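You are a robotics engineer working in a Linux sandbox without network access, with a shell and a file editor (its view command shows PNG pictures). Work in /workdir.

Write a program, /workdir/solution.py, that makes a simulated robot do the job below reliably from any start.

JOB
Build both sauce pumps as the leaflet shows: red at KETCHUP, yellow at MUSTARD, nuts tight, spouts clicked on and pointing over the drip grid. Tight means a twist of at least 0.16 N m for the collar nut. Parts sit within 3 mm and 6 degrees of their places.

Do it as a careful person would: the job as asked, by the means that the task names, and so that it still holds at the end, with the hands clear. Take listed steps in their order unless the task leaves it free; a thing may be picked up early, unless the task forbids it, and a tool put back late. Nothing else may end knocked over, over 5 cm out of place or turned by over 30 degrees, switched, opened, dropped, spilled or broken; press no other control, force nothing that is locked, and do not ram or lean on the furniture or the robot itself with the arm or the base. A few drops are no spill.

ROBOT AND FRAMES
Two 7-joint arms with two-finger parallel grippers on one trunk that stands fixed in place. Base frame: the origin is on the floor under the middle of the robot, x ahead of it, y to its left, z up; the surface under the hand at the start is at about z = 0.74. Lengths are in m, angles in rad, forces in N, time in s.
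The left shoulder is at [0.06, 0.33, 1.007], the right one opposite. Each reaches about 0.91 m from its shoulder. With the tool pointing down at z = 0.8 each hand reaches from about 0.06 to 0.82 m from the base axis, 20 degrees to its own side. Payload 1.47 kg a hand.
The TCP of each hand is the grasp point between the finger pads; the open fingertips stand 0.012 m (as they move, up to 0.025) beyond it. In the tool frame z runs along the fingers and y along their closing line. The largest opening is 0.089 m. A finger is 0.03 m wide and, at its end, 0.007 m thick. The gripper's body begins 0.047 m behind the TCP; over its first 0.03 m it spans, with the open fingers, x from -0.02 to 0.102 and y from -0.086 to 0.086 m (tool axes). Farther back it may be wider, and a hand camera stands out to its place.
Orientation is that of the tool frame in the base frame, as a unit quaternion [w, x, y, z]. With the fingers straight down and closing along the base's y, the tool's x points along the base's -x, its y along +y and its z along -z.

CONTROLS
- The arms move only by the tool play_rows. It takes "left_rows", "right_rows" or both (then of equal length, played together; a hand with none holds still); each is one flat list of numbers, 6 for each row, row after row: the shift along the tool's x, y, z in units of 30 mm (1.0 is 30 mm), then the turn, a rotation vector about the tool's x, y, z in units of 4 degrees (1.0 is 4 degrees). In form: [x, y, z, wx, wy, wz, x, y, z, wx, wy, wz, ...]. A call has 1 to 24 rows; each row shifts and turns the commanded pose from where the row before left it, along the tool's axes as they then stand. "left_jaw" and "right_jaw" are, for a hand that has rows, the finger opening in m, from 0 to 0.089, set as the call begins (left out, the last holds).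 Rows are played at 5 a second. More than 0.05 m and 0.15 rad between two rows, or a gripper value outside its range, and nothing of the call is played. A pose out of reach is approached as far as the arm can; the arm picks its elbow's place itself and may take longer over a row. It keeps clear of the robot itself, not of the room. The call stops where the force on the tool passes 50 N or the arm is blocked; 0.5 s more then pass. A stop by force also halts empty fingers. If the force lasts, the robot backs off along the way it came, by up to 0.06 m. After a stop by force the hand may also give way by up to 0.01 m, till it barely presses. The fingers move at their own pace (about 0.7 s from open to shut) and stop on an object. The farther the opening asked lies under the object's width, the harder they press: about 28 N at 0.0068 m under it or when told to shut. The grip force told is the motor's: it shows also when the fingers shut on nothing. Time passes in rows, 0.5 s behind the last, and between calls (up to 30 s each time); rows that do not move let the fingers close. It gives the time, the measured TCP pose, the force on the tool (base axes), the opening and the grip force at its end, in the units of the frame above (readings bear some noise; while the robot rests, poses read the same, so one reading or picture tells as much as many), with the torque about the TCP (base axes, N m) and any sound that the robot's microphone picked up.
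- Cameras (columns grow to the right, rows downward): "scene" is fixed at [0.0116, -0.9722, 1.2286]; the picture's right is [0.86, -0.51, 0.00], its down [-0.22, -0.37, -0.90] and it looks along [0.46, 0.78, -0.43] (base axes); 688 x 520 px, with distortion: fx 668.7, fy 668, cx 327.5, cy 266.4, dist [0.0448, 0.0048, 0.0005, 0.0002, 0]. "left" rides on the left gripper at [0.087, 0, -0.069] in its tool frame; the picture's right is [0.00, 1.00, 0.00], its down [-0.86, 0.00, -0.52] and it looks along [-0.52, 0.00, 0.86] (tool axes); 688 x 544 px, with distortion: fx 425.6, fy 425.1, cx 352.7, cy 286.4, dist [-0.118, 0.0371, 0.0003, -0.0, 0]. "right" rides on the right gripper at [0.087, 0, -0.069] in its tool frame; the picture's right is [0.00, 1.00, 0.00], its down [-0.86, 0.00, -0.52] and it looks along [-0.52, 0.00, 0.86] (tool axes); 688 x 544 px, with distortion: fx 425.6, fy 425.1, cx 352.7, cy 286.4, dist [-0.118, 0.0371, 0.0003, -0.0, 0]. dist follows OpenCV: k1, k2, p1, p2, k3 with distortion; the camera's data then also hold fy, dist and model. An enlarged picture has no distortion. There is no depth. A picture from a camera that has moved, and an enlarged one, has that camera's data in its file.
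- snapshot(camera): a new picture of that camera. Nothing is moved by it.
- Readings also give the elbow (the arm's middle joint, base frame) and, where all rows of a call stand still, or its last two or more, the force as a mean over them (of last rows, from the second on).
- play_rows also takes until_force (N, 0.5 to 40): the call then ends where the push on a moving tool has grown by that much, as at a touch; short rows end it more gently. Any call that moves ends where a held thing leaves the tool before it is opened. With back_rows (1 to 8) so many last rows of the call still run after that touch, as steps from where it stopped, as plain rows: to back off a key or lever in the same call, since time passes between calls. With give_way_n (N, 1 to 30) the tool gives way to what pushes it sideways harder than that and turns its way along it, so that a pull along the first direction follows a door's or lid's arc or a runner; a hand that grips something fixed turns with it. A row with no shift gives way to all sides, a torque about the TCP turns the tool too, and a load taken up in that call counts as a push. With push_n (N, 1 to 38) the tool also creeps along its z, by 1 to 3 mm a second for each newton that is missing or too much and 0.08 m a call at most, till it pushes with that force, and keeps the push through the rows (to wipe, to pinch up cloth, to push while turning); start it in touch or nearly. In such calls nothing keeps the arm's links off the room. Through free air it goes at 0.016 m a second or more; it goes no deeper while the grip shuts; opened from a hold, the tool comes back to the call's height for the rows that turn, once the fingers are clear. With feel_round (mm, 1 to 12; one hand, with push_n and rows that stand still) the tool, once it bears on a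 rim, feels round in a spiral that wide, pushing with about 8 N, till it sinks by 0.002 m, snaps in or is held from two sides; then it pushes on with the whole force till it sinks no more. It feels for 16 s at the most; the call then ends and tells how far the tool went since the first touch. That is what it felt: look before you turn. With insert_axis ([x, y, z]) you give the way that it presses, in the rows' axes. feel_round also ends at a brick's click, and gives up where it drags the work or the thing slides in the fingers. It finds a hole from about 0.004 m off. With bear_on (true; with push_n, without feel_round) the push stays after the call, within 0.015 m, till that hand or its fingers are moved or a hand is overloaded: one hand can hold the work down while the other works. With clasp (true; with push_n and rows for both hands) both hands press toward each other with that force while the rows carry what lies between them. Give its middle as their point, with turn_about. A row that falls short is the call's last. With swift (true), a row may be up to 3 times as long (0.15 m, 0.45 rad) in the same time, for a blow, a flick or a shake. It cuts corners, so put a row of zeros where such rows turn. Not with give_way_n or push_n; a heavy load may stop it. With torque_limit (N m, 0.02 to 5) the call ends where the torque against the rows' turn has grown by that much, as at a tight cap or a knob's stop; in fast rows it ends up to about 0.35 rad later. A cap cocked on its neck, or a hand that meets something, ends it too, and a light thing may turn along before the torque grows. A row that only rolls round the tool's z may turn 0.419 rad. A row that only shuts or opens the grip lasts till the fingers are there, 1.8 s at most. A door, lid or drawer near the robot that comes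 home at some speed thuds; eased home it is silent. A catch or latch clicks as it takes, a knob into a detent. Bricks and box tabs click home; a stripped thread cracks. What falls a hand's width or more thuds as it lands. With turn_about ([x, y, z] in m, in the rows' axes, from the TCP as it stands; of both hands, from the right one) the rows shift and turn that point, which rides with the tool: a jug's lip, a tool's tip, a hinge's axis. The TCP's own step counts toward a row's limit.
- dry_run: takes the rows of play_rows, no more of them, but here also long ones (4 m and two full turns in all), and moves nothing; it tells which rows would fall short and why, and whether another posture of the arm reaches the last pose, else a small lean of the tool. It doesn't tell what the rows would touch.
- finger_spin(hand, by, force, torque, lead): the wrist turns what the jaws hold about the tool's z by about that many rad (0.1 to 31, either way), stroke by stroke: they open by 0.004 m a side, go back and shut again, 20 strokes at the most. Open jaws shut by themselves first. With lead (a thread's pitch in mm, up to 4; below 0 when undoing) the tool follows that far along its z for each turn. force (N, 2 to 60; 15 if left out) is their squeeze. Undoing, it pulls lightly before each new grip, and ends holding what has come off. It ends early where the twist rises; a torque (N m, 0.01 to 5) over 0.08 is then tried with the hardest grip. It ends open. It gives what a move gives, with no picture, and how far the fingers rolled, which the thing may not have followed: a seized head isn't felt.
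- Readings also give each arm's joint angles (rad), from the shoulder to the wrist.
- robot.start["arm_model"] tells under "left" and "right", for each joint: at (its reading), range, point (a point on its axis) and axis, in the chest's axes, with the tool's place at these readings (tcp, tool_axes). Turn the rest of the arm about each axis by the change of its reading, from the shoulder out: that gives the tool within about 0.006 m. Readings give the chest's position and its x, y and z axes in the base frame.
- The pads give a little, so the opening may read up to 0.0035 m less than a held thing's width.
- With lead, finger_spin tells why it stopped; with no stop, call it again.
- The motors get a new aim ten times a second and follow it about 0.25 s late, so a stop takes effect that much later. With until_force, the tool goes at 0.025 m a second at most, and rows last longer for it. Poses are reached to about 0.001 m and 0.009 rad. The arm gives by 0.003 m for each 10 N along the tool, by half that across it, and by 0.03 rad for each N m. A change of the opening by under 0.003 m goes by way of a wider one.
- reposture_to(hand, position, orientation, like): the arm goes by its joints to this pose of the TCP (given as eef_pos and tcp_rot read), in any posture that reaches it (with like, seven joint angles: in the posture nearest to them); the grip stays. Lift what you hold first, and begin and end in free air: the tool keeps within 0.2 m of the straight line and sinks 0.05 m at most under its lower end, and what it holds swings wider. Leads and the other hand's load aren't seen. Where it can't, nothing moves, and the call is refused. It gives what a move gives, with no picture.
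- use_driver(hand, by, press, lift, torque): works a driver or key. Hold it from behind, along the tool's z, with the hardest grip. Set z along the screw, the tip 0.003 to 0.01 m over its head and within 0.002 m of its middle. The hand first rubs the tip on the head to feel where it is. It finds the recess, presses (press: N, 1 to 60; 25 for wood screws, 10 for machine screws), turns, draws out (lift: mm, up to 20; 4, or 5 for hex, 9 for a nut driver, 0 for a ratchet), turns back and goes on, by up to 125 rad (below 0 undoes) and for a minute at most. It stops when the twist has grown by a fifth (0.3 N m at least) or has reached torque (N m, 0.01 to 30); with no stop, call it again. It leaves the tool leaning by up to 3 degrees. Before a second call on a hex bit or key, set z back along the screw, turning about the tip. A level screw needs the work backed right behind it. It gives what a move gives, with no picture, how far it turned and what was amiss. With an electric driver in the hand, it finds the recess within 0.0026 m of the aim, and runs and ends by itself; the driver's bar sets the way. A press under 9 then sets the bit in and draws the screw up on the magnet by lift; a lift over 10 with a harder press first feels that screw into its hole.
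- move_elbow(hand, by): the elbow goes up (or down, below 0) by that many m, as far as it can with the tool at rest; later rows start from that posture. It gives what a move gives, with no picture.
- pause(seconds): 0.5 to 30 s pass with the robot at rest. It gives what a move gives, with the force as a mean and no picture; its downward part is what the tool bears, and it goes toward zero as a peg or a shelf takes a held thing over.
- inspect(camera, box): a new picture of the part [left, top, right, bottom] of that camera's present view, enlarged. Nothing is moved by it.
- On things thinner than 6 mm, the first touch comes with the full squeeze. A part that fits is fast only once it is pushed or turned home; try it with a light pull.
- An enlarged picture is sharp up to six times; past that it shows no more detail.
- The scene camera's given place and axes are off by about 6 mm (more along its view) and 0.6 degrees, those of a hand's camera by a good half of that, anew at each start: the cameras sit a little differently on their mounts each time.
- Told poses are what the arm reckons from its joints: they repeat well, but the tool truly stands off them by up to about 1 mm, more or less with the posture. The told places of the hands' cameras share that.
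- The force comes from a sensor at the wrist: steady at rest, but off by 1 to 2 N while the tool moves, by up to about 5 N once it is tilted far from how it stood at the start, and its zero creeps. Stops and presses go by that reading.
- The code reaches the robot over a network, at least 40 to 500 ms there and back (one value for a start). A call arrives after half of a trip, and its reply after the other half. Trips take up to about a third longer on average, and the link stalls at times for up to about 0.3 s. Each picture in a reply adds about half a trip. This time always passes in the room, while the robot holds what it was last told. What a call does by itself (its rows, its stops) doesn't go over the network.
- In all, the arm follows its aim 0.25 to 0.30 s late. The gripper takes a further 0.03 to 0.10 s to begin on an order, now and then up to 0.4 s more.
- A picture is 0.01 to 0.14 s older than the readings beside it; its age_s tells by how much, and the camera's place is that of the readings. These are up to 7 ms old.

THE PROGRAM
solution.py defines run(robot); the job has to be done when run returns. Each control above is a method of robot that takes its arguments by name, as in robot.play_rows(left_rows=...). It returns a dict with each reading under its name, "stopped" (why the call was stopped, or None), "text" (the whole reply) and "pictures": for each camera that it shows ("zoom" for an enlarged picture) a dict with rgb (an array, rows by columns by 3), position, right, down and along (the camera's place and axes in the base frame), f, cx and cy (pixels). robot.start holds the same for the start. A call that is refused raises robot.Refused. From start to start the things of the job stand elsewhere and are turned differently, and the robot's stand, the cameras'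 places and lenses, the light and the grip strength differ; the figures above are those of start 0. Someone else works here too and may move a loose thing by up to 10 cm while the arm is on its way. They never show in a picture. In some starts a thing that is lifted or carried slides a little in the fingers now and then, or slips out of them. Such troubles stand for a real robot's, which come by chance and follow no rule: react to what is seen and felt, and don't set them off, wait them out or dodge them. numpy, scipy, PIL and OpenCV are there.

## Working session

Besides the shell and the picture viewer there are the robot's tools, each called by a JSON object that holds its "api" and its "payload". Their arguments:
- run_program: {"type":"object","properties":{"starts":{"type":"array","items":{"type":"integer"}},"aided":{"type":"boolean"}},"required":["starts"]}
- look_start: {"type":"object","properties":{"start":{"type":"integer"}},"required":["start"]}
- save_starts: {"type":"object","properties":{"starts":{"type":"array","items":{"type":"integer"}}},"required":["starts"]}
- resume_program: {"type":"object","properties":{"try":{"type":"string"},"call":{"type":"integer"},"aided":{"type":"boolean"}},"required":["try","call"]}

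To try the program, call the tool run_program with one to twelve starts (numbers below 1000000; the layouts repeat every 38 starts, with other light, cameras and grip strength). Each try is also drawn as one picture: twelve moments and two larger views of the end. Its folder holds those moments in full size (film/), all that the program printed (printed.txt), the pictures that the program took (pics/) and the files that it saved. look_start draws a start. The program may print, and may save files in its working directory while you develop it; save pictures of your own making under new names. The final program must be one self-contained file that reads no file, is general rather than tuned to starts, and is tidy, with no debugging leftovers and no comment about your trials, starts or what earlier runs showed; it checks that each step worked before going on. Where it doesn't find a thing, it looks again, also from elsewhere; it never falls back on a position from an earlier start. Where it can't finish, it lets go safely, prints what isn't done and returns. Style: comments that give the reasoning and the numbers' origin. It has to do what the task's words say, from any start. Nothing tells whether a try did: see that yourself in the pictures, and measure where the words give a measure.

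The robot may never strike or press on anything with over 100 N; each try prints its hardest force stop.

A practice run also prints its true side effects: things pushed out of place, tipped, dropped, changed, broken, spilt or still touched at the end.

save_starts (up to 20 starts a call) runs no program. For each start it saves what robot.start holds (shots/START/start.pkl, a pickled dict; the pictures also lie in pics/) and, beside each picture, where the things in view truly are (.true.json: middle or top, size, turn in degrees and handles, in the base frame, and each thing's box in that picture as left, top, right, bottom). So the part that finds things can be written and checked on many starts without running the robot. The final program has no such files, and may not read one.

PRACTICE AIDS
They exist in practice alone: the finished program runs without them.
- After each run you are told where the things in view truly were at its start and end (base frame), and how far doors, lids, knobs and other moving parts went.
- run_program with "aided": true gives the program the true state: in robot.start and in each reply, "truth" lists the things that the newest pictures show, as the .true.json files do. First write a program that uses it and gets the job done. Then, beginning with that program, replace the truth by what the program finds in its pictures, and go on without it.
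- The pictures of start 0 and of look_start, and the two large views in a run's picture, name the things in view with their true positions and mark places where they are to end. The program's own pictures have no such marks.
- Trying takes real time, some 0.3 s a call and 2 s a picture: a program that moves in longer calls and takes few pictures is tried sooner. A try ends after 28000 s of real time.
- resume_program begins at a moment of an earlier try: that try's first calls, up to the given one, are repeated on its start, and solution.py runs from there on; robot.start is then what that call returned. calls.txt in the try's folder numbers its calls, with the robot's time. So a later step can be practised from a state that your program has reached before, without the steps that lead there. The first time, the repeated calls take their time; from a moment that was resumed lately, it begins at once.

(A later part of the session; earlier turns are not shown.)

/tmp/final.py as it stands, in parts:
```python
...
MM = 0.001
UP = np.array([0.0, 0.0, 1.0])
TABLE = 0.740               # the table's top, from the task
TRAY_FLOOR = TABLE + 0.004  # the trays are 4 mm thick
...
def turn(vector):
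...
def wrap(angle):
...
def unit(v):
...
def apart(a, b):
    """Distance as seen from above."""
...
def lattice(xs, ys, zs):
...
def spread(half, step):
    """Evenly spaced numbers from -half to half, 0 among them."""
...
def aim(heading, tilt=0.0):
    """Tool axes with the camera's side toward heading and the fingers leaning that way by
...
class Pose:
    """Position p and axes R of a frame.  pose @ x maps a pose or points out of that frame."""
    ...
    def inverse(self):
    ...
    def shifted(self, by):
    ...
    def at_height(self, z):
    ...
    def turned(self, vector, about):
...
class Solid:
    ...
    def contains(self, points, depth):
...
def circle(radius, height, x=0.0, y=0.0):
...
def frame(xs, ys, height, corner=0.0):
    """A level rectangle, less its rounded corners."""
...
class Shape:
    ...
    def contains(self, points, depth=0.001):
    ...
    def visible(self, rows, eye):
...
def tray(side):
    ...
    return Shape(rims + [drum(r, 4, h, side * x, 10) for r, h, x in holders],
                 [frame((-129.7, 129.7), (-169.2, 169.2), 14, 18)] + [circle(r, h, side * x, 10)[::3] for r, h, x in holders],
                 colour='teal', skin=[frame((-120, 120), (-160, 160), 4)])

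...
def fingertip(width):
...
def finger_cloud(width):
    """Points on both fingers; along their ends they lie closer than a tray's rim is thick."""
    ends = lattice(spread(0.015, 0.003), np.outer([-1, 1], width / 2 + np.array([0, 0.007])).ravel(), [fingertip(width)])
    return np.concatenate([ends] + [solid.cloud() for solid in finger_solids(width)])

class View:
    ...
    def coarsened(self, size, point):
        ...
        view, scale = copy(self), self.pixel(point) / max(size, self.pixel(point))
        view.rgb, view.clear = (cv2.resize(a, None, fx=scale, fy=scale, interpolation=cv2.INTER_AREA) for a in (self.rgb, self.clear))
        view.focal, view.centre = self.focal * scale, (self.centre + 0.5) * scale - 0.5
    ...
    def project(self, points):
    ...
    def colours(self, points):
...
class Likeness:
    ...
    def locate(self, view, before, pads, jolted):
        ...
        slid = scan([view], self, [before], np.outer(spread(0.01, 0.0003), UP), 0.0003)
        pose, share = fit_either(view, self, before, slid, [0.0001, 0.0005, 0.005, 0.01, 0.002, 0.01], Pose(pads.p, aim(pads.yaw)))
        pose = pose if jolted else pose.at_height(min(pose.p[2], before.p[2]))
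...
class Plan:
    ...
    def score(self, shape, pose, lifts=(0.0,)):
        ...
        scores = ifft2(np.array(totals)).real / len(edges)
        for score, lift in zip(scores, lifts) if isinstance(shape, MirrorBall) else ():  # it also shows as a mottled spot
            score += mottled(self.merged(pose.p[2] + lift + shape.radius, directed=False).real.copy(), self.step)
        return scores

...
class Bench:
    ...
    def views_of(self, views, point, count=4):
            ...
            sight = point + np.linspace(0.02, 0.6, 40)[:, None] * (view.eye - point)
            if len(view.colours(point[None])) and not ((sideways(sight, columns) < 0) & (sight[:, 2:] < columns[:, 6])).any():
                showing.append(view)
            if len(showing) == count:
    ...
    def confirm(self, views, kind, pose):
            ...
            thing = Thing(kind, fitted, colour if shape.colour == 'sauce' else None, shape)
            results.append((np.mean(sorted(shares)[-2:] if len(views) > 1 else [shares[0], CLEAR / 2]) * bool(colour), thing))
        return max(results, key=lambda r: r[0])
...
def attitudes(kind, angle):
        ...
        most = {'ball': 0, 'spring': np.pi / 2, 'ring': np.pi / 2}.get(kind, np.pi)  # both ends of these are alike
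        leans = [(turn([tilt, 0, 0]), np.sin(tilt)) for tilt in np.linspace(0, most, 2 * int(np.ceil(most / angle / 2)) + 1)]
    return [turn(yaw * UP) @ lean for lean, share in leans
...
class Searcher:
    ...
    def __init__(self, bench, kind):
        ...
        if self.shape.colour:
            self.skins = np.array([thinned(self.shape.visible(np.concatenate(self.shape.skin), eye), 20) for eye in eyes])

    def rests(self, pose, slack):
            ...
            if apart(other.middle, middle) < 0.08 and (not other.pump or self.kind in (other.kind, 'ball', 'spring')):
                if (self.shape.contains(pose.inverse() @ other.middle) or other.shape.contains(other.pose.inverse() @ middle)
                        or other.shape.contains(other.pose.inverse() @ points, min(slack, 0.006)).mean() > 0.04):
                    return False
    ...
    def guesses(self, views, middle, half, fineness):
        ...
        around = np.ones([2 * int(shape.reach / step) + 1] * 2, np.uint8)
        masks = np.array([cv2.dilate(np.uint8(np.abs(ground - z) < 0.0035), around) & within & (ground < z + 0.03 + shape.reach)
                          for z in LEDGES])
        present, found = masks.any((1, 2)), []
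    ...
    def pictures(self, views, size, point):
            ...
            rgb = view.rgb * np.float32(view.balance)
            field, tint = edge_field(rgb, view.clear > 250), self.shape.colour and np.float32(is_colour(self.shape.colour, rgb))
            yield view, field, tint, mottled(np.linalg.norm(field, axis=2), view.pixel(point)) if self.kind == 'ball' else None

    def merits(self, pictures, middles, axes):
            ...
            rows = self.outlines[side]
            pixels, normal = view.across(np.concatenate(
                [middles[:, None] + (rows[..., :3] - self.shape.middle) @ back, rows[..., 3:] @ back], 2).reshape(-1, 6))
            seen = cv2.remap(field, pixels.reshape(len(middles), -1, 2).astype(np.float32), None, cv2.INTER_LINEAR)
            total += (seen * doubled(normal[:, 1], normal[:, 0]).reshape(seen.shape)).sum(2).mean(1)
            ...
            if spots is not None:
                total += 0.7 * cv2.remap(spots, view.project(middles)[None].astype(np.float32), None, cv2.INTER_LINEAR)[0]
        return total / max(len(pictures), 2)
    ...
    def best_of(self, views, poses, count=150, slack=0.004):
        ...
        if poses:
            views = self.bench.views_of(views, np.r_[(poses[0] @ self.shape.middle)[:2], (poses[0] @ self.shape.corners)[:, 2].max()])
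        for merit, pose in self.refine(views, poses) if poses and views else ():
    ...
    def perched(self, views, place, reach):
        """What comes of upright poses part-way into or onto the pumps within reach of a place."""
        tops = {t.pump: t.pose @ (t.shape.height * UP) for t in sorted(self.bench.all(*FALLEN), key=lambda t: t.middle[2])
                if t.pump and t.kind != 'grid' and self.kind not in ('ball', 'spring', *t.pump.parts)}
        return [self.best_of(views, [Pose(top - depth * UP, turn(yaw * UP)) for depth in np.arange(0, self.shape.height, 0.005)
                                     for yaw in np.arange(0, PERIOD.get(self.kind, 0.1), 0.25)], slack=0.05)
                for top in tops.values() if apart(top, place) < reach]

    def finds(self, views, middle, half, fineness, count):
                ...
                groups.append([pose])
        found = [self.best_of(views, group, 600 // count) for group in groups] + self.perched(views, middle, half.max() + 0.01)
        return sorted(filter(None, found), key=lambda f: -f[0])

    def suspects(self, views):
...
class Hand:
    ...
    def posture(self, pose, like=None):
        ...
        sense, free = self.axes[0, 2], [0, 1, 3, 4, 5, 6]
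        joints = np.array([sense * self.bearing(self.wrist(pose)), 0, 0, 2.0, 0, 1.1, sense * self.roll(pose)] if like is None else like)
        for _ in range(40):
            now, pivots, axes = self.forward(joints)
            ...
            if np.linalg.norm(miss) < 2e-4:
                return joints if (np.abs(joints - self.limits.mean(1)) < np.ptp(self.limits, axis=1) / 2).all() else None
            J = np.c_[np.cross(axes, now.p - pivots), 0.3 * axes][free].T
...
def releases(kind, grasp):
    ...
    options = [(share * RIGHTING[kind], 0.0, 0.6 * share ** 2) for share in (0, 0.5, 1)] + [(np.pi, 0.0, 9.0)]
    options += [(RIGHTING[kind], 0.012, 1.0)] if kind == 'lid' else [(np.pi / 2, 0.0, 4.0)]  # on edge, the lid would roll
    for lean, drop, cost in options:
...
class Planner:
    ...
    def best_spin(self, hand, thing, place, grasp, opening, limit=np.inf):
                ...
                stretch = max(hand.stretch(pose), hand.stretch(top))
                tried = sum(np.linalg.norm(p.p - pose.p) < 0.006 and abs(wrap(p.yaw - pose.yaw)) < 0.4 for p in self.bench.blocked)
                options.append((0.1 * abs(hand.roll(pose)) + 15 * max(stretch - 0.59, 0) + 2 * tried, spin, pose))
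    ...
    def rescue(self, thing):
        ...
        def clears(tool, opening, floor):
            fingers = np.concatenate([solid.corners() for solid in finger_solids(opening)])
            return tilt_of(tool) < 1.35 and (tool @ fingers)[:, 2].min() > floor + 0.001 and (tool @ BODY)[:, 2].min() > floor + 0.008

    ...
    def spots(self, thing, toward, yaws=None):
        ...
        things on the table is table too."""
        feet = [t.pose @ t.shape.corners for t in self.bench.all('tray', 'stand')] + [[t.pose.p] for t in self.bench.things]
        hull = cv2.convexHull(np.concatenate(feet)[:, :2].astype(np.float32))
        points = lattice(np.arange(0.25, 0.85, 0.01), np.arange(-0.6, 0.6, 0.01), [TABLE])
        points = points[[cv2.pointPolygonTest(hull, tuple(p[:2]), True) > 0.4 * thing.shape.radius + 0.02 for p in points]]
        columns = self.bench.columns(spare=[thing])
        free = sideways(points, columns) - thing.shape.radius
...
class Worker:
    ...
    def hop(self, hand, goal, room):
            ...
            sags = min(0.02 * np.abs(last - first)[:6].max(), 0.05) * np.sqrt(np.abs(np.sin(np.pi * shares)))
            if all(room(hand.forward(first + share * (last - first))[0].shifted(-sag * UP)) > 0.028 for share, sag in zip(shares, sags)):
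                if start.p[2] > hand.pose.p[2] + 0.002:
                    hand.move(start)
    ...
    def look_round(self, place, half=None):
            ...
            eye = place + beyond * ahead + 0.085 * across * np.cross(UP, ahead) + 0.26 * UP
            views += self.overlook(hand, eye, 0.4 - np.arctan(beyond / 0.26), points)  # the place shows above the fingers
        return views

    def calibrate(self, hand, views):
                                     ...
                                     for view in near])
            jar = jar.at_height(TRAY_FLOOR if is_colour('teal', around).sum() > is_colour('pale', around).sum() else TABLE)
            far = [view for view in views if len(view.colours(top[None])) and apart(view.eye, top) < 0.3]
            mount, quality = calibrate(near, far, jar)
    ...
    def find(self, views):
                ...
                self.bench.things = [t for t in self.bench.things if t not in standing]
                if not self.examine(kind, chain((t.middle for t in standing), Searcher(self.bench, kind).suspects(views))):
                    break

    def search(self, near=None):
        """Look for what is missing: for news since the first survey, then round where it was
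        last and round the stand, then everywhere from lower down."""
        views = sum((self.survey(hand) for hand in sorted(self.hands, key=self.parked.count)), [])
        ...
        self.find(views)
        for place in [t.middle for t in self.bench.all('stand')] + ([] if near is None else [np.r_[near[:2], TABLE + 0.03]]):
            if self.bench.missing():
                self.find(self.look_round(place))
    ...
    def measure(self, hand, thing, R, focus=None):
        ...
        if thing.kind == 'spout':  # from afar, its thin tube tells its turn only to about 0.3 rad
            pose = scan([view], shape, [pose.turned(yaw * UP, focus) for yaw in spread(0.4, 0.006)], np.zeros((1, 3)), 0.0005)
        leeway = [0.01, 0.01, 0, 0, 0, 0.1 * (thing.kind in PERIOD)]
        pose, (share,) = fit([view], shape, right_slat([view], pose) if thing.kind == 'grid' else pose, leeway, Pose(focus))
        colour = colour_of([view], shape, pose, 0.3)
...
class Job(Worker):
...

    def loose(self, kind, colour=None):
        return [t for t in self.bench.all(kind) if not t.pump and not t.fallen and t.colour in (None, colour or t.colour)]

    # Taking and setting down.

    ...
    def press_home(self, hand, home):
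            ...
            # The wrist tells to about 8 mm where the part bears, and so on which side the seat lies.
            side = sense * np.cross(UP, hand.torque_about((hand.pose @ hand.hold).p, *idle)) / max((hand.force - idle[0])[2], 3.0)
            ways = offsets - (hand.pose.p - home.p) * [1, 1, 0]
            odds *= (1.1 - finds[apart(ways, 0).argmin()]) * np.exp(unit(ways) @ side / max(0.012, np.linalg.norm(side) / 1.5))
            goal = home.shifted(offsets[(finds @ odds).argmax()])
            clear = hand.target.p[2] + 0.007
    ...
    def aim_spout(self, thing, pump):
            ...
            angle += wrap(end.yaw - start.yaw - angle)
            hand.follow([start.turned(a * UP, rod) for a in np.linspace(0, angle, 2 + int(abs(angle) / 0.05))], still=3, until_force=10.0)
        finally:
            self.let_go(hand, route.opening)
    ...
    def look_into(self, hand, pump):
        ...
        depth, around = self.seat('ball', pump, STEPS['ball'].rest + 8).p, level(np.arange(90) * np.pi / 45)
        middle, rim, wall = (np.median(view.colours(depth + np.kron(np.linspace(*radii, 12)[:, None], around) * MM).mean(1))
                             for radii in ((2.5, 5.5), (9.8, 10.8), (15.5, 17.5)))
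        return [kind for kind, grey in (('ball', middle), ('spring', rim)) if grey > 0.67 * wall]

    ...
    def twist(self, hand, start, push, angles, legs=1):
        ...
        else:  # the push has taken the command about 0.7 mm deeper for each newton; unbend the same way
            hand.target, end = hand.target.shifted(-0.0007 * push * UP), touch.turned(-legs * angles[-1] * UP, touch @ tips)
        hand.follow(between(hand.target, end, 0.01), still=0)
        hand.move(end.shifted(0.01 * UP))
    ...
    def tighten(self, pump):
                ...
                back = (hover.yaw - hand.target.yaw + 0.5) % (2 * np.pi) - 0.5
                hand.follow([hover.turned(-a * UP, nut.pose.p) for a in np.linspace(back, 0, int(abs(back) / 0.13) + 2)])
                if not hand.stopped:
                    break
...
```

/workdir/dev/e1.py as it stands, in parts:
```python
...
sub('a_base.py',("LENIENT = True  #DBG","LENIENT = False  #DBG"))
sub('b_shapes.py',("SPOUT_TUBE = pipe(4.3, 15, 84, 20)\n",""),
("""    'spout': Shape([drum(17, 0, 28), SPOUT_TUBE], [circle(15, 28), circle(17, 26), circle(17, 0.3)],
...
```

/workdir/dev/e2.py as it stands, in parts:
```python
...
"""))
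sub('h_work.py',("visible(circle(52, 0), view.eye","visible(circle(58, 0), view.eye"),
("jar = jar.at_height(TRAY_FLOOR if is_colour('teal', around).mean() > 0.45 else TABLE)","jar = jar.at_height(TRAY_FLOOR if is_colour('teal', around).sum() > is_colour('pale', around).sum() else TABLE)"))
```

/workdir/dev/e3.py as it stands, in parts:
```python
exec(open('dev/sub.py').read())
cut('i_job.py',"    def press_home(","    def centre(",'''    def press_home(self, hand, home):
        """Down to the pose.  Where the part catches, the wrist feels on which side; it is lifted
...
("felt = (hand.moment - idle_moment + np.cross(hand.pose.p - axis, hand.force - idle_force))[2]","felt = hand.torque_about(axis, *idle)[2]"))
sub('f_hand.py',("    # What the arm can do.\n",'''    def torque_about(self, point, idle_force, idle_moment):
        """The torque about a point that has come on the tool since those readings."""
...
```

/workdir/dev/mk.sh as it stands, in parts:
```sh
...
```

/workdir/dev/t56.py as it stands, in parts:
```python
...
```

```bash
cd /workdir; cat > /tmp/e4.py <<'E'
exec(open('dev/sub.py').read())
sub('b_shapes.py',
("""                 [frame((-129.7, 129.7), (-169.2, 169.2), 14, 18)] + [circle(r, h, side * x, 10)[::3] for r, h, x in holders],""",
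"""                 [frame((-129.7, 129.7), (-169.2, 169.2), 14, 18)]
                 + [circle(r, h, side * x, 10)[::3] for r, h, x in holders],"""))
sub('c_vision.py',
("""    ends = lattice(spread(0.015, 0.003), np.outer([-1, 1], width / 2 + np.array([0, 0.007])).ravel(), [fingertip(width)])
""","""    faces = [side * (width / 2 + thickness) for side in (-1, 1) for thickness in (0, 0.007)]
    ends = lattice(spread(0.015, 0.003), faces, [fingertip(width)])
"""),
("""        view.rgb, view.clear = (cv2.resize(a, None, fx=scale, fy=scale, interpolation=cv2.INTER_AREA) for a in (self.rgb, self.clear))""",
"""        view.rgb, view.clear = (cv2.resize(image, None, fx=scale, fy=scale, interpolation=cv2.INTER_AREA)
                                for image in (self.rgb, self.clear))"""),
("""        pose, share = fit_either(view, self, before, slid, [0.0001, 0.0005, 0.005, 0.01, 0.002, 0.01], Pose(pads.p, aim(pads.yaw)))""",
"""        leeway = [0.0001, 0.0005, 0.005, 0.01, 0.002, 0.01]
        pose, share = fit_either(view, self, before, slid, leeway, Pose(pads.p, aim(pads.yaw)))"""),
("""        for score, lift in zip(scores, lifts) if isinstance(shape, MirrorBall) else ():  # it also shows as a mottled spot
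            score += mottled(self.merged(pose.p[2] + lift + shape.radius, directed=False).real.copy(), self.step)
""","""        if isinstance(shape, MirrorBall):  # it also shows as a mottled spot
            for score, lift in zip(scores, lifts):
                score += mottled(self.merged(pose.p[2] + lift + shape.radius, directed=False).real.copy(), self.step)
"""))
sub('e1_bench.py',
("""            if len(view.colours(point[None])) and not ((sideways(sight, columns) < 0) & (sight[:, 2:] < columns[:, 6])).any():
""","""            hidden = ((sideways(sight, columns) < 0) & (sight[:, 2:] < columns[:, 6])).any()
            if len(view.colours(point[None])) and not hidden:
"""),
("""            results.append((np.mean(sorted(shares)[-2:] if len(views) > 1 else [shares[0], CLEAR / 2]) * bool(colour), thing))""",
"""            agreement = np.mean(sorted(shares)[-2:] if len(views) > 1 else [shares[0], CLEAR / 2])
            results.append((agreement * bool(colour), thing))"""))
sub('e2_fallen.py',
("""        leans = [(turn([tilt, 0, 0]), np.sin(tilt)) for tilt in np.linspace(0, most, 2 * int(np.ceil(most / angle / 2)) + 1)]""",
"""        tilts = np.linspace(0, most, 2 * int(np.ceil(most / angle / 2)) + 1)
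        leans = [(turn([tilt, 0, 0]), np.sin(tilt)) for tilt in tilts]"""),
("""            self.skins = np.array([thinned(self.shape.visible(np.concatenate(self.shape.skin), eye), 20) for eye in eyes])""",
"""            skin = np.concatenate(self.shape.skin)
            self.skins = np.array([thinned(self.shape.visible(skin, eye), 20) for eye in eyes])"""),
("""                if (self.shape.contains(pose.inverse() @ other.middle) or other.shape.contains(other.pose.inverse() @ middle)
                        or other.shape.contains(other.pose.inverse() @ points, min(slack, 0.006)).mean() > 0.04):""",
"""                inward = other.pose.inverse()
                if (self.shape.contains(pose.inverse() @ other.middle) or other.shape.contains(inward @ middle)
                        or other.shape.contains(inward @ points, min(slack, 0.006)).mean() > 0.04):"""),
("""        masks = np.array([cv2.dilate(np.uint8(np.abs(ground - z) < 0.0035), around) & within & (ground < z + 0.03 + shape.reach)
                          for z in LEDGES])""",
"""        masks = np.array([cv2.dilate(np.uint8(np.abs(ground - z) < 0.0035), around) & within
                          & (ground < z + 0.03 + shape.reach) for z in LEDGES])"""),
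("""            field, tint = edge_field(rgb, view.clear > 250), self.shape.colour and np.float32(is_colour(self.shape.colour, rgb))
            yield view, field, tint, mottled(np.linalg.norm(field, axis=2), view.pixel(point)) if self.kind == 'ball' else None
""","""            field = edge_field(rgb, view.clear > 250)
            tint = self.shape.colour and np.float32(is_colour(self.shape.colour, rgb))
            spots = mottled(np.linalg.norm(field, axis=2), view.pixel(point)) if self.kind == 'ball' else None
            yield view, field, tint, spots
"""),
("""            pixels, normal = view.across(np.concatenate(
                [middles[:, None] + (rows[..., :3] - self.shape.middle) @ back, rows[..., 3:] @ back], 2).reshape(-1, 6))
""","""            points = middles[:, None] + (rows[..., :3] - self.shape.middle) @ back
            pixels, normal = view.across(np.concatenate([points, rows[..., 3:] @ back], 2).reshape(-1, 6))
"""),
("""                total += 0.7 * cv2.remap(spots, view.project(middles)[None].astype(np.float32), None, cv2.INTER_LINEAR)[0]""",
"""                total += 0.7 * cv2.remap(spots, np.float32(view.project(middles)[None]), None, cv2.INTER_LINEAR)[0]"""),
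("""            views = self.bench.views_of(views, np.r_[(poses[0] @ self.shape.middle)[:2], (poses[0] @ self.shape.corners)[:, 2].max()])""",
"""            top = (poses[0] @ self.shape.corners)[:, 2].max()
            views = self.bench.views_of(views, np.r_[(poses[0] @ self.shape.middle)[:2], top])"""),
("""        tops = {t.pump: t.pose @ (t.shape.height * UP) for t in sorted(self.bench.all(*FALLEN), key=lambda t: t.middle[2])
                if t.pump and t.kind != 'grid' and self.kind not in ('ball', 'spring', *t.pump.parts)}
        return [self.best_of(views, [Pose(top - depth * UP, turn(yaw * UP)) for depth in np.arange(0, self.shape.height, 0.005)
                                     for yaw in np.arange(0, PERIOD.get(self.kind, 0.1), 0.25)], slack=0.05)
                for top in tops.values() if apart(top, place) < reach]
""","""        parts = sorted(self.bench.all(*FALLEN), key=lambda t: t.middle[2])
        tops = {t.pump: t.pose @ (t.shape.height * UP) for t in parts
                if t.pump and t.kind != 'grid' and self.kind not in ('ball', 'spring', *t.pump.parts)}
        seats = [Pose(-depth * UP, turn(yaw * UP)) for depth in np.arange(0, self.shape.height, 0.005)
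                 for yaw in np.arange(0, PERIOD.get(self.kind, 0.1), 0.25)]
        return [self.best_of(views, [seat.shifted(top) for seat in seats], slack=0.05)
                for top in tops.values() if apart(top, place) < reach]
"""),
("""        found = [self.best_of(views, group, 600 // count) for group in groups] + self.perched(views, middle, half.max() + 0.01)
""","""        found = [self.best_of(views, group, 600 // count) for group in groups]
        found += self.perched(views, middle, half.max() + 0.01)
"""))
sub('f_hand.py',
("""        joints = np.array([sense * self.bearing(self.wrist(pose)), 0, 0, 2.0, 0, 1.1, sense * self.roll(pose)] if like is None else like)
""","""        elbow_up = [sense * self.bearing(self.wrist(pose)), 0, 0, 2.0, 0, 1.1, sense * self.roll(pose)]
        joints = np.array(elbow_up if like is None else like)
"""),
("""                return joints if (np.abs(joints - self.limits.mean(1)) < np.ptp(self.limits, axis=1) / 2).all() else None""",
"""                return joints if ((joints > self.limits[:, 0]) & (joints < self.limits[:, 1])).all() else None"""))
sub('g_planner.py',
("""    options += [(RIGHTING[kind], 0.012, 1.0)] if kind == 'lid' else [(np.pi / 2, 0.0, 4.0)]  # on edge, the lid would roll""",
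"""    options += [(RIGHTING[kind], 0.012, 1.0) if kind == 'lid' else (np.pi / 2, 0.0, 4.0)]  # on edge a lid would roll"""),
("""                tried = sum(np.linalg.norm(p.p - pose.p) < 0.006 and abs(wrap(p.yaw - pose.yaw)) < 0.4 for p in self.bench.blocked)""",
"""                tried = sum(np.linalg.norm(other.p - pose.p) < 0.006 and abs(wrap(other.yaw - pose.yaw)) < 0.4
                            for other in self.bench.blocked)"""),
("""            return tilt_of(tool) < 1.35 and (tool @ fingers)[:, 2].min() > floor + 0.001 and (tool @ BODY)[:, 2].min() > floor + 0.008""",
"""            return (tilt_of(tool) < 1.35 and (tool @ fingers)[:, 2].min() > floor + 0.001
                    and (tool @ BODY)[:, 2].min() > floor + 0.008)"""),
("""        feet = [t.pose @ t.shape.corners for t in self.bench.all('tray', 'stand')] + [[t.pose.p] for t in self.bench.things]
""","""        feet = [t.pose @ t.shape.corners if t.kind in ('tray', 'stand') else [t.pose.p] for t in self.bench.things]
"""),
("""        points = points[[cv2.pointPolygonTest(hull, tuple(p[:2]), True) > 0.4 * thing.shape.radius + 0.02 for p in points]]
""","""        inland = np.array([cv2.pointPolygonTest(hull, tuple(p[:2]), True) for p in points])
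        points = points[inland > 0.4 * thing.shape.radius + 0.02]
"""))
sub('h_work.py',
("""            if all(room(hand.forward(first + share * (last - first))[0].shifted(-sag * UP)) > 0.028 for share, sag in zip(shares, sags)):
""","""            way = (hand.forward(first + share * (last - first))[0] for share in shares)
            if all(room(pose.shifted(-sag * UP)) > 0.028 for pose, sag in zip(way, sags)):
"""),
("""            views += self.overlook(hand, eye, 0.4 - np.arctan(beyond / 0.26), points)  # the place shows above the fingers
""","""            tilt = 0.4 - np.arctan(beyond / 0.26)  # so that the place shows above the fingers
            views += self.overlook(hand, eye, tilt, points)
"""),
("""            jar = jar.at_height(TRAY_FLOOR if is_colour('teal', around).sum() > is_colour('pale', around).sum() else TABLE)
""","""            on_tray = is_colour('teal', around).sum() > is_colour('pale', around).sum()
            jar = jar.at_height(TRAY_FLOOR if on_tray else TABLE)
"""),
("""                if not self.examine(kind, chain((t.middle for t in standing), Searcher(self.bench, kind).suspects(views))):
""","""                places = chain((t.middle for t in standing), Searcher(self.bench, kind).suspects(views))
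                if not self.examine(kind, places):
"""),
("""        for place in [t.middle for t in self.bench.all('stand')] + ([] if near is None else [np.r_[near[:2], TABLE + 0.03]]):
""","""        places = [] if near is None else [np.r_[near[:2], TABLE + 0.03]]
        for place in [t.middle for t in self.bench.all('stand')] + places:
"""),
("""for news since the first survey, then round where it was
        last and round the stand, then everywhere from lower down.""","""for news since the first survey, then round the stand and
        round where it was last, then everywhere from lower down."""),
("""            pose = scan([view], shape, [pose.turned(yaw * UP, focus) for yaw in spread(0.4, 0.006)], np.zeros((1, 3)), 0.0005)
""","""            turned = [pose.turned(yaw * UP, focus) for yaw in spread(0.4, 0.006)]
            pose = scan([view], shape, turned, np.zeros((1, 3)), 0.0005)
        elif thing.kind == 'grid':
            pose = right_slat([view], pose)
"""),
("""fit([view], shape, right_slat([view], pose) if thing.kind == 'grid' else pose, leeway, Pose(focus))""","""fit([view], shape, pose, leeway, Pose(focus))"""))
sub('i_job.py',
("""    def loose(self, kind, colour=None):
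        return [t for t in self.bench.all(kind) if not t.pump and not t.fallen and t.colour in (None, colour or t.colour)]
""","""    def loose(self, kind, colour=None):
        standing = [t for t in self.bench.all(kind) if not t.pump and not t.fallen]
        return [t for t in standing if t.colour in (None, colour or t.colour)]
"""),
("""            side = sense * np.cross(UP, hand.torque_about((hand.pose @ hand.hold).p, *idle)) / max((hand.force - idle[0])[2], 3.0)
""","""            torque, push = hand.torque_about((hand.pose @ hand.hold).p, *idle), max((hand.force - idle[0])[2], 3.0)
            side = sense * np.cross(UP, torque) / push
"""),
("""            odds *= (1.1 - finds[apart(ways, 0).argmin()]) * np.exp(unit(ways) @ side / max(0.012, np.linalg.norm(side) / 1.5))
""","""            odds *= 1.1 - finds[apart(ways, 0).argmin()]
            odds *= np.exp(unit(ways) @ side / max(0.012, np.linalg.norm(side) / 1.5))
"""),
("""            hand.follow([start.turned(a * UP, rod) for a in np.linspace(0, angle, 2 + int(abs(angle) / 0.05))], still=3, until_force=10.0)
""","""            angles = np.linspace(0, angle, 2 + int(abs(angle) / 0.05))
            hand.follow([start.turned(a * UP, rod) for a in angles], still=3, until_force=10.0)
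"""),
("""        middle, rim, wall = (np.median(view.colours(depth + np.kron(np.linspace(*radii, 12)[:, None], around) * MM).mean(1))
                             for radii in ((2.5, 5.5), (9.8, 10.8), (15.5, 17.5)))
""","""        rings = (np.kron(np.linspace(*radii, 12)[:, None], around) for radii in ((2.5, 5.5), (9.8, 10.8), (15.5, 17.5)))
        middle, rim, wall = (np.median(view.colours(depth + ring * MM).mean(1)) for ring in rings)
"""),
("""            hand.target, end = hand.target.shifted(-0.0007 * push * UP), touch.turned(-legs * angles[-1] * UP, touch @ tips)
""","""            hand.target = hand.target.shifted(-0.0007 * push * UP)
            end = touch.turned(-legs * angles[-1] * UP, touch @ tips)
"""),
("""                hand.follow([hover.turned(-a * UP, nut.pose.p) for a in np.linspace(back, 0, int(abs(back) / 0.13) + 2)])
""","""                way_back = np.linspace(back, 0, int(abs(back) / 0.13) + 2)
                hand.follow([hover.turned(-a * UP, nut.pose.p) for a in way_back])
"""))
E
python /tmp/e4.py; cat src/*.py | grep -v '#DBG$' > /tmp/final.py; python -m py_compile /tmp/final.py; awk 'length>120{print FNR":"length": "$0}' /tmp/final.py; grep -n "near=None\|self.search(" src/*.py; cat /tmp/f0.txt /tmp/f1.txt | grep -c " ok "; cat /tmp/f0.txt /tmp/f1.txt | grep FAIL | cut -c1-250
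```

```text
324:121:     ends = lattice(spread(0.015, 0.003), np.outer([-1, 1], width / 2 + np.array([0, 0.007])).ravel(), [fingertip(width)])
352:134:         view.rgb, view.clear = (cv2.resize(a, None, fx=scale, fy=scale, interpolation=cv2.INTER_AREA) for a in (self.rgb, self.clear))
530:131:         pose, share = fit_either(view, self, before, slid, [0.0001, 0.0005, 0.005, 0.01, 0.002, 0.01], Pose(pads.p, aim(pads.yaw)))
600:122:         for score, lift in zip(scores, lifts) if isinstance(shape, MirrorBall) else ():  # it also shows as a mottled spot
829:126:             if len(view.colours(point[None])) and not ((sideways(sight, columns) < 0) & (sight[:, 2:] < columns[:, 6])).any():
876:126:             results.append((np.mean(sorted(shares)[-2:] if len(views) > 1 else [shares[0], CLEAR / 2]) * bool(colour), thing))
945:125:         leans = [(turn([tilt, 0, 0]), np.sin(tilt)) for tilt in np.linspace(0, most, 2 * int(np.ceil(most / angle / 2)) + 1)]
962:122:             self.skins = np.array([thinned(self.shape.visible(np.concatenate(self.shape.skin), eye), 20) for eye in eyes])
969:125:                 if (self.shape.contains(pose.inverse() @ other.middle) or other.shape.contains(other.pose.inverse() @ middle)
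987:128:         masks = np.array([cv2.dilate(np.uint8(np.abs(ground - z) < 0.0035), around) & within & (ground < z + 0.03 + shape.reach)
1002:128:             field, tint = edge_field(rgb, view.clear > 250), self.shape.colour and np.float32(is_colour(self.shape.colour, rgb))
1003:127:             yield view, field, tint, mottled(np.linalg.norm(field, axis=2), view.pixel(point)) if self.kind == 'ball' else None
1012:121:                 [middles[:, None] + (rows[..., :3] - self.shape.middle) @ back, rows[..., 3:] @ back], 2).reshape(-1, 6))
1019:122:                 total += 0.7 * cv2.remap(spots, view.project(middles)[None].astype(np.float32), None, cv2.INTER_LINEAR)[0]
1046:134:             views = self.bench.views_of(views, np.r_[(poses[0] @ self.shape.middle)[:2], (poses[0] @ self.shape.corners)[:, 2].max()])
1055:122:         tops = {t.pump: t.pose @ (t.shape.height * UP) for t in sorted(self.bench.all(*FALLEN), key=lambda t: t.middle[2])
1057:127:         return [self.best_of(views, [Pose(top - depth * UP, turn(yaw * UP)) for depth in np.arange(0, self.shape.height, 0.005)
1070:127:         found = [self.best_of(views, group, 600 // count) for group in groups] + self.perched(views, middle, half.max() + 0.01)
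1216:137:         joints = np.array([sense * self.bearing(self.wrist(pose)), 0, 0, 2.0, 0, 1.1, sense * self.roll(pose)] if like is None else like)
1221:121:                 return joints if (np.abs(joints - self.limits.mean(1)) < np.ptp(self.limits, axis=1) / 2).all() else None
1421:122:     options += [(RIGHTING[kind], 0.012, 1.0)] if kind == 'lid' else [(np.pi / 2, 0.0, 4.0)]  # on edge, the lid would roll
1467:131:                 tried = sum(np.linalg.norm(p.p - pose.p) < 0.006 and abs(wrap(p.yaw - pose.yaw)) < 0.4 for p in self.bench.blocked)
1506:134:             return tilt_of(tool) < 1.35 and (tool @ fingers)[:, 2].min() > floor + 0.001 and (tool @ BODY)[:, 2].min() > floor + 0.008
1547:124:         feet = [t.pose @ t.shape.corners for t in self.bench.all('tray', 'stand')] + [[t.pose.p] for t in self.bench.things]
1550:123:         points = points[[cv2.pointPolygonTest(hull, tuple(p[:2]), True) > 0.4 * thing.shape.radius + 0.02 for p in points]]
1630:137:             if all(room(hand.forward(first + share * (last - first))[0].shifted(-sag * UP)) > 0.028 for share, sag in zip(shares, sags)):
1669:122:             views += self.overlook(hand, eye, 0.4 - np.arctan(beyond / 0.26), points)  # the place shows above the fingers
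1689:123:             jar = jar.at_height(TRAY_FLOOR if is_colour('teal', around).sum() > is_colour('pale', around).sum() else TABLE)
1775:123:                 if not self.examine(kind, chain((t.middle for t in standing), Searcher(self.bench, kind).suspects(views))):
1786:125:         for place in [t.middle for t in self.bench.all('stand')] + ([] if near is None else [np.r_[near[:2], TABLE + 0.03]]):
1831:126:             pose = scan([view], shape, [pose.turned(yaw * UP, focus) for yaw in spread(0.4, 0.006)], np.zeros((1, 3)), 0.0005)
1833:124:         pose, (share,) = fit([view], shape, right_slat([view], pose) if thing.kind == 'grid' else pose, leeway, Pose(focus))
1929:122:         return [t for t in self.bench.all(kind) if not t.pump and not t.fallen and t.colour in (None, colour or t.colour)]
2094:130:             side = sense * np.cross(UP, hand.torque_about((hand.pose @ hand.hold).p, *idle)) / max((hand.force - idle[0])[2], 3.0)
2096:127:             odds *= (1.1 - finds[apart(ways, 0).argmin()]) * np.exp(unit(ways) @ side / max(0.012, np.linalg.norm(side) / 1.5))
2126:138:             hand.follow([start.turned(a * UP, rod) for a in np.linspace(0, angle, 2 + int(abs(angle) / 0.05))], still=3, until_force=10.0)
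2145:124:         middle, rim, wall = (np.median(view.colours(depth + np.kron(np.linspace(*radii, 12)[:, None], around) * MM).mean(1))
2254:124:             hand.target, end = hand.target.shifted(-0.0007 * push * UP), touch.turned(-legs * angles[-1] * UP, touch @ tips)
2272:121:                 hand.follow([hover.turned(-a * UP, nut.pose.p) for a in np.linspace(back, 0, int(abs(back) / 0.13) + 2)])
src/h_work.py:210:    def search(self, near=None):
src/i_job.py:465:            self.search(near)
src/i_job.py:498:                self.search()
53
0 33 040_start33 [520.0 -140.6 740.0 y-90.1 t0.0] FAIL grid type object 'R' has no attribute 'Refused' None relays [] hard [] 6sTraceback (most recent call last):
  File "/tmp/e4.py", line 6, in <module>
    sub('c_vision.py',
    ~~~^^^^^^^^^^^^^^^
    ("""    ends = lattice(spread(0.015, 0.003), np.outer([-1, 1], width / 2 + np.array([0, 0.007])).ravel(), [fingertip(width)])
    ^^^^^^^^^^^^^^^^^^^^^^^^^^^^^^^^^^^^^^^^^^^^^^^^^^^^^^^^^^^^^^^^^^^^^^^^^^^^^^^^^^^^^^^^^^^^^^^^^^^^^^^^^^^^^^^^^^^^^^^^^^^^^
    ...<13 lines>...
                    score += mottled(self.merged(pose.p[2] + lift + shape.radius, directed=False).real.copy(), self.step)
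                    ^^^^^^^^^^^^^^^^^^^^^^^^^^^^^^^^^^^^^^^^^^^^^^^^^^^^^^^^^^^^^^^^^^^^^^^^^^^^^^^^^^^^^^^^^^^^^^^^^^^^^
    """))
    ^^^^^
  File "<string>", line 4, in sub
AssertionError: ('/workdir/src/c_vision.py', '        for score, lift in zip(scores, lifts) if isinstance(shape, MirrorBall) else ():  # it also shows as a mottled spot\n            score += mottled(self.merged(pose.p[2] + lift + shape.radius, directed=False).real.copy(), self.step)\n')
```

```bash
cd /workdir; grep -n -A2 "isinstance(shape, MirrorBall)" src/*.py | cat -A | cut -c1-200; ls -la src
```

```text
src/d_plan.py:66:        for score, lift in zip(scores, lifts) if isinstance(shape, MirrorBall) else ():  # it also shows as a mottled spot$
src/d_plan.py-67-            score += mottled(self.merged(pose.p[2] + lift + shape.radius, directed=False).real.copy(), self.step)$
src/d_plan.py-68-        return scores$
total 164
drwxr-xr-x  2 agent agent  4096 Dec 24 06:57 .
drwxr-xr-x 15 agent agent  4096 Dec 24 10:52 ..
-rw-r--r--  1 agent agent  5752 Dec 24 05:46 a_base.py
-rw-r--r--  1 agent agent  9688 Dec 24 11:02 b_shapes.py
-rw-r--r--  1 agent agent 12742 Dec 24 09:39 c_vision.py
-rw-r--r--  1 agent agent  6627 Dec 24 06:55 d_plan.py
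-rw-r--r--  1 agent agent 13128 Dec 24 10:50 e1_bench.py
-rw-r--r--  1 agent agent 13676 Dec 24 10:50 e2_fallen.py
-rw-r--r--  1 agent agent 12213 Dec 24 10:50 f_hand.py
-rw-r--r--  1 agent agent 15525 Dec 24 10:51 g_planner.py
-rw-r--r--  1 agent agent 18040 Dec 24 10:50 h_work.py
-rw-r--r--  1 agent agent 30166 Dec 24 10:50 i_job.py
```

```bash
cd /workdir; python - <<'E'
s=open('/tmp/e4.py').read()
i=s.index("sub('b_shapes.py'"); j=s.index("sub('c_vision.py'"); s=s[:i]+s[j:]
s=s.replace('''Pose(pads.p, aim(pads.yaw)))"""),
("""        for score''','''Pose(pads.p, aim(pads.yaw)))"""))
sub('d_plan.py',
("""        for score''')
open('/tmp/e4.py','w').write(s)
E
python /tmp/e4.py; cat src/*.py | grep -v '#DBG$' > /tmp/final.py; python -m py_compile /tmp/final.py; awk 'length>120{print FNR":"length": "$0}' /tmp/final.py; python dev/t56.py | cut -c1-150; python dev/t34.py 040_start36 92 cylinder 83 86 89 92 2>&1 | tail -3; python - <<'E'
exec(open('/workdir/dev/off2.py').read())
print([c for c,s in shots('040_start36').items() if s.get('what')=='examine'][:8])
E
```

```text
  rescue red jar cost 5.32 left w87/89 tool [680.8 309.8 819.0 y54.5 t15.5] -> [639.3 320.7 809.2 y-45.0 t72.8] part [649.6 310.4 757.6 y119.3 t17.2]
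0 ('left', [28.2 7.5 45.0 y-165.0 t90.0], 0.089) 1.4899353981018066
  rescue red jar cost 5.32 left w87/89 tool [675.7 309.9 819.0 y25.9 t15.5] -> [639.3 320.7 809.2 y-45.0 t72.8] part [649.6 310.4 757.6 y119.3 t17.2]
-0.5 ('left', [28.2 7.5 45.0 y-165.0 t90.0], 0.089) 1.0147902965545654
-0.95 None 1.1179108619689941
-1.5 None 1.2999427318572998
                                  ~~~~^^^^^^^^^^^^
  File "<string>", line 89, in shot
KeyError: 83
[81, 86, 89, 92, 95, 100, 103, 106]
```

```bash
cd /workdir; python dev/t34.py 040_start36 92 cylinder 81 86 89 92 2>&1 | tail -3; cat > dev/t57.py <<'E'
# regression: identify again wherever a fallen part was found
exec(open('/workdir/dev/off2.py').read())
def log(*a): pass
for d in sorted(glob.glob('runs/03[6-9]_*')+glob.glob('runs/040_*')):
    run=os.path.basename(d)
    for l in open(d+'/log.txt'):
        m=re.match(r'  examined (\w+) c(\d+) ([\d.]+) .* (-?[\d.]+) (TRUTH.*)?$',l)
        if m and float(m[3])>0.3 and float(m[4])<0.99 and os.path.exists(f'{d}/state{m[2]}.pkl'):
            try:
                job=loadstate(run,int(m[2])); S=shots(run); cs=[c for c in S if c<=int(m[2])][-4:]
                views=[shot(run,c) for c in cs if S[c].get('what')=='examine' and np.allclose(S[c]['place'],S[cs[-1]]['place'])]
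                a,t=Searcher(job.bench,m[1]).identify(views,S[cs[-1]]['place'])
                print(run,l.strip()[9:90],'| now',round(a,2),t and t.pose,'DIFF' if abs(a-float(m[3]))>0.06 else '',flush=True)
            except Exception as e: print(run,m[2],'err',e)
E
(OMP_NUM_THREADS=1 nohup python dev/t57.py > /tmp/reg.txt 2>&1 &); cat /tmp/f0.txt /tmp/f1.txt | grep FAIL | cut -c1-250; dev/mk.sh; grep -n "3200" solution.py
```

```text
('left', [13.0 0.0 54.5 y180.0 t60.0], 0.047) 51.86178731918335
  rescue cylinder cost 4.83 left w31/47 tool [703.6 342.9 901.1 y125.0 t5.1] -> [650.6 361.0 774.0 y60.0 t30.0] part [677.9 408.2 761.0 y60.0 t90.0]
('left', [13.0 0.0 54.5 y180.0 t60.0], 0.047) 71.82227396965027
0 33 040_start33 [520.0 -140.6 740.0 y-90.1 t0.0] FAIL grid type object 'R' has no attribute 'Refused' None relays [] hard [] 6s
2481 solution.py
2415:            if time.time() - T0 > 3200 and setbacks: break  #DBG
```

```bash
cd /workdir; cat > dev/t58.py <<'E'
exec(open('/workdir/dev/off2.py').read())
run='040_start36'
job=loadstate(run,92); views=[shot(run,c) for c in (81,86,89,92)]; place=views[0].s['place']
S=Searcher(job.bench,'cylinder'); m,thing=S.identify(views,place); print(m,thing and thing.pose)
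o=job.bench.all('cylinder')[0]; print(o.pose,len(S.shape.cloud))
for d in (0,0.001,0.002,0.004,0.006): print(d,o.shape.contains(o.pose.inverse()@(thing.pose@S.shape.cloud),d).mean())
cv2.imwrite('v/a.png',np.hstack([cv2.resize(draw(v,[(FALLEN['cylinder'],thing.pose)]),None,fx=.5,fy=.5,interpolation=cv2.INTER_AREA) for v in views])[...,::-1])
E
python dev/t58.py
```

```text
0.137580161587518 [673.8 385.6 921.8 y-55.0 t54.9]
[729.1 305.3 740.0 y0.0 t0.0] 210
0 0.0
0.001 0.0
0.002 0.0
0.004 0.0
0.006 0.0
```

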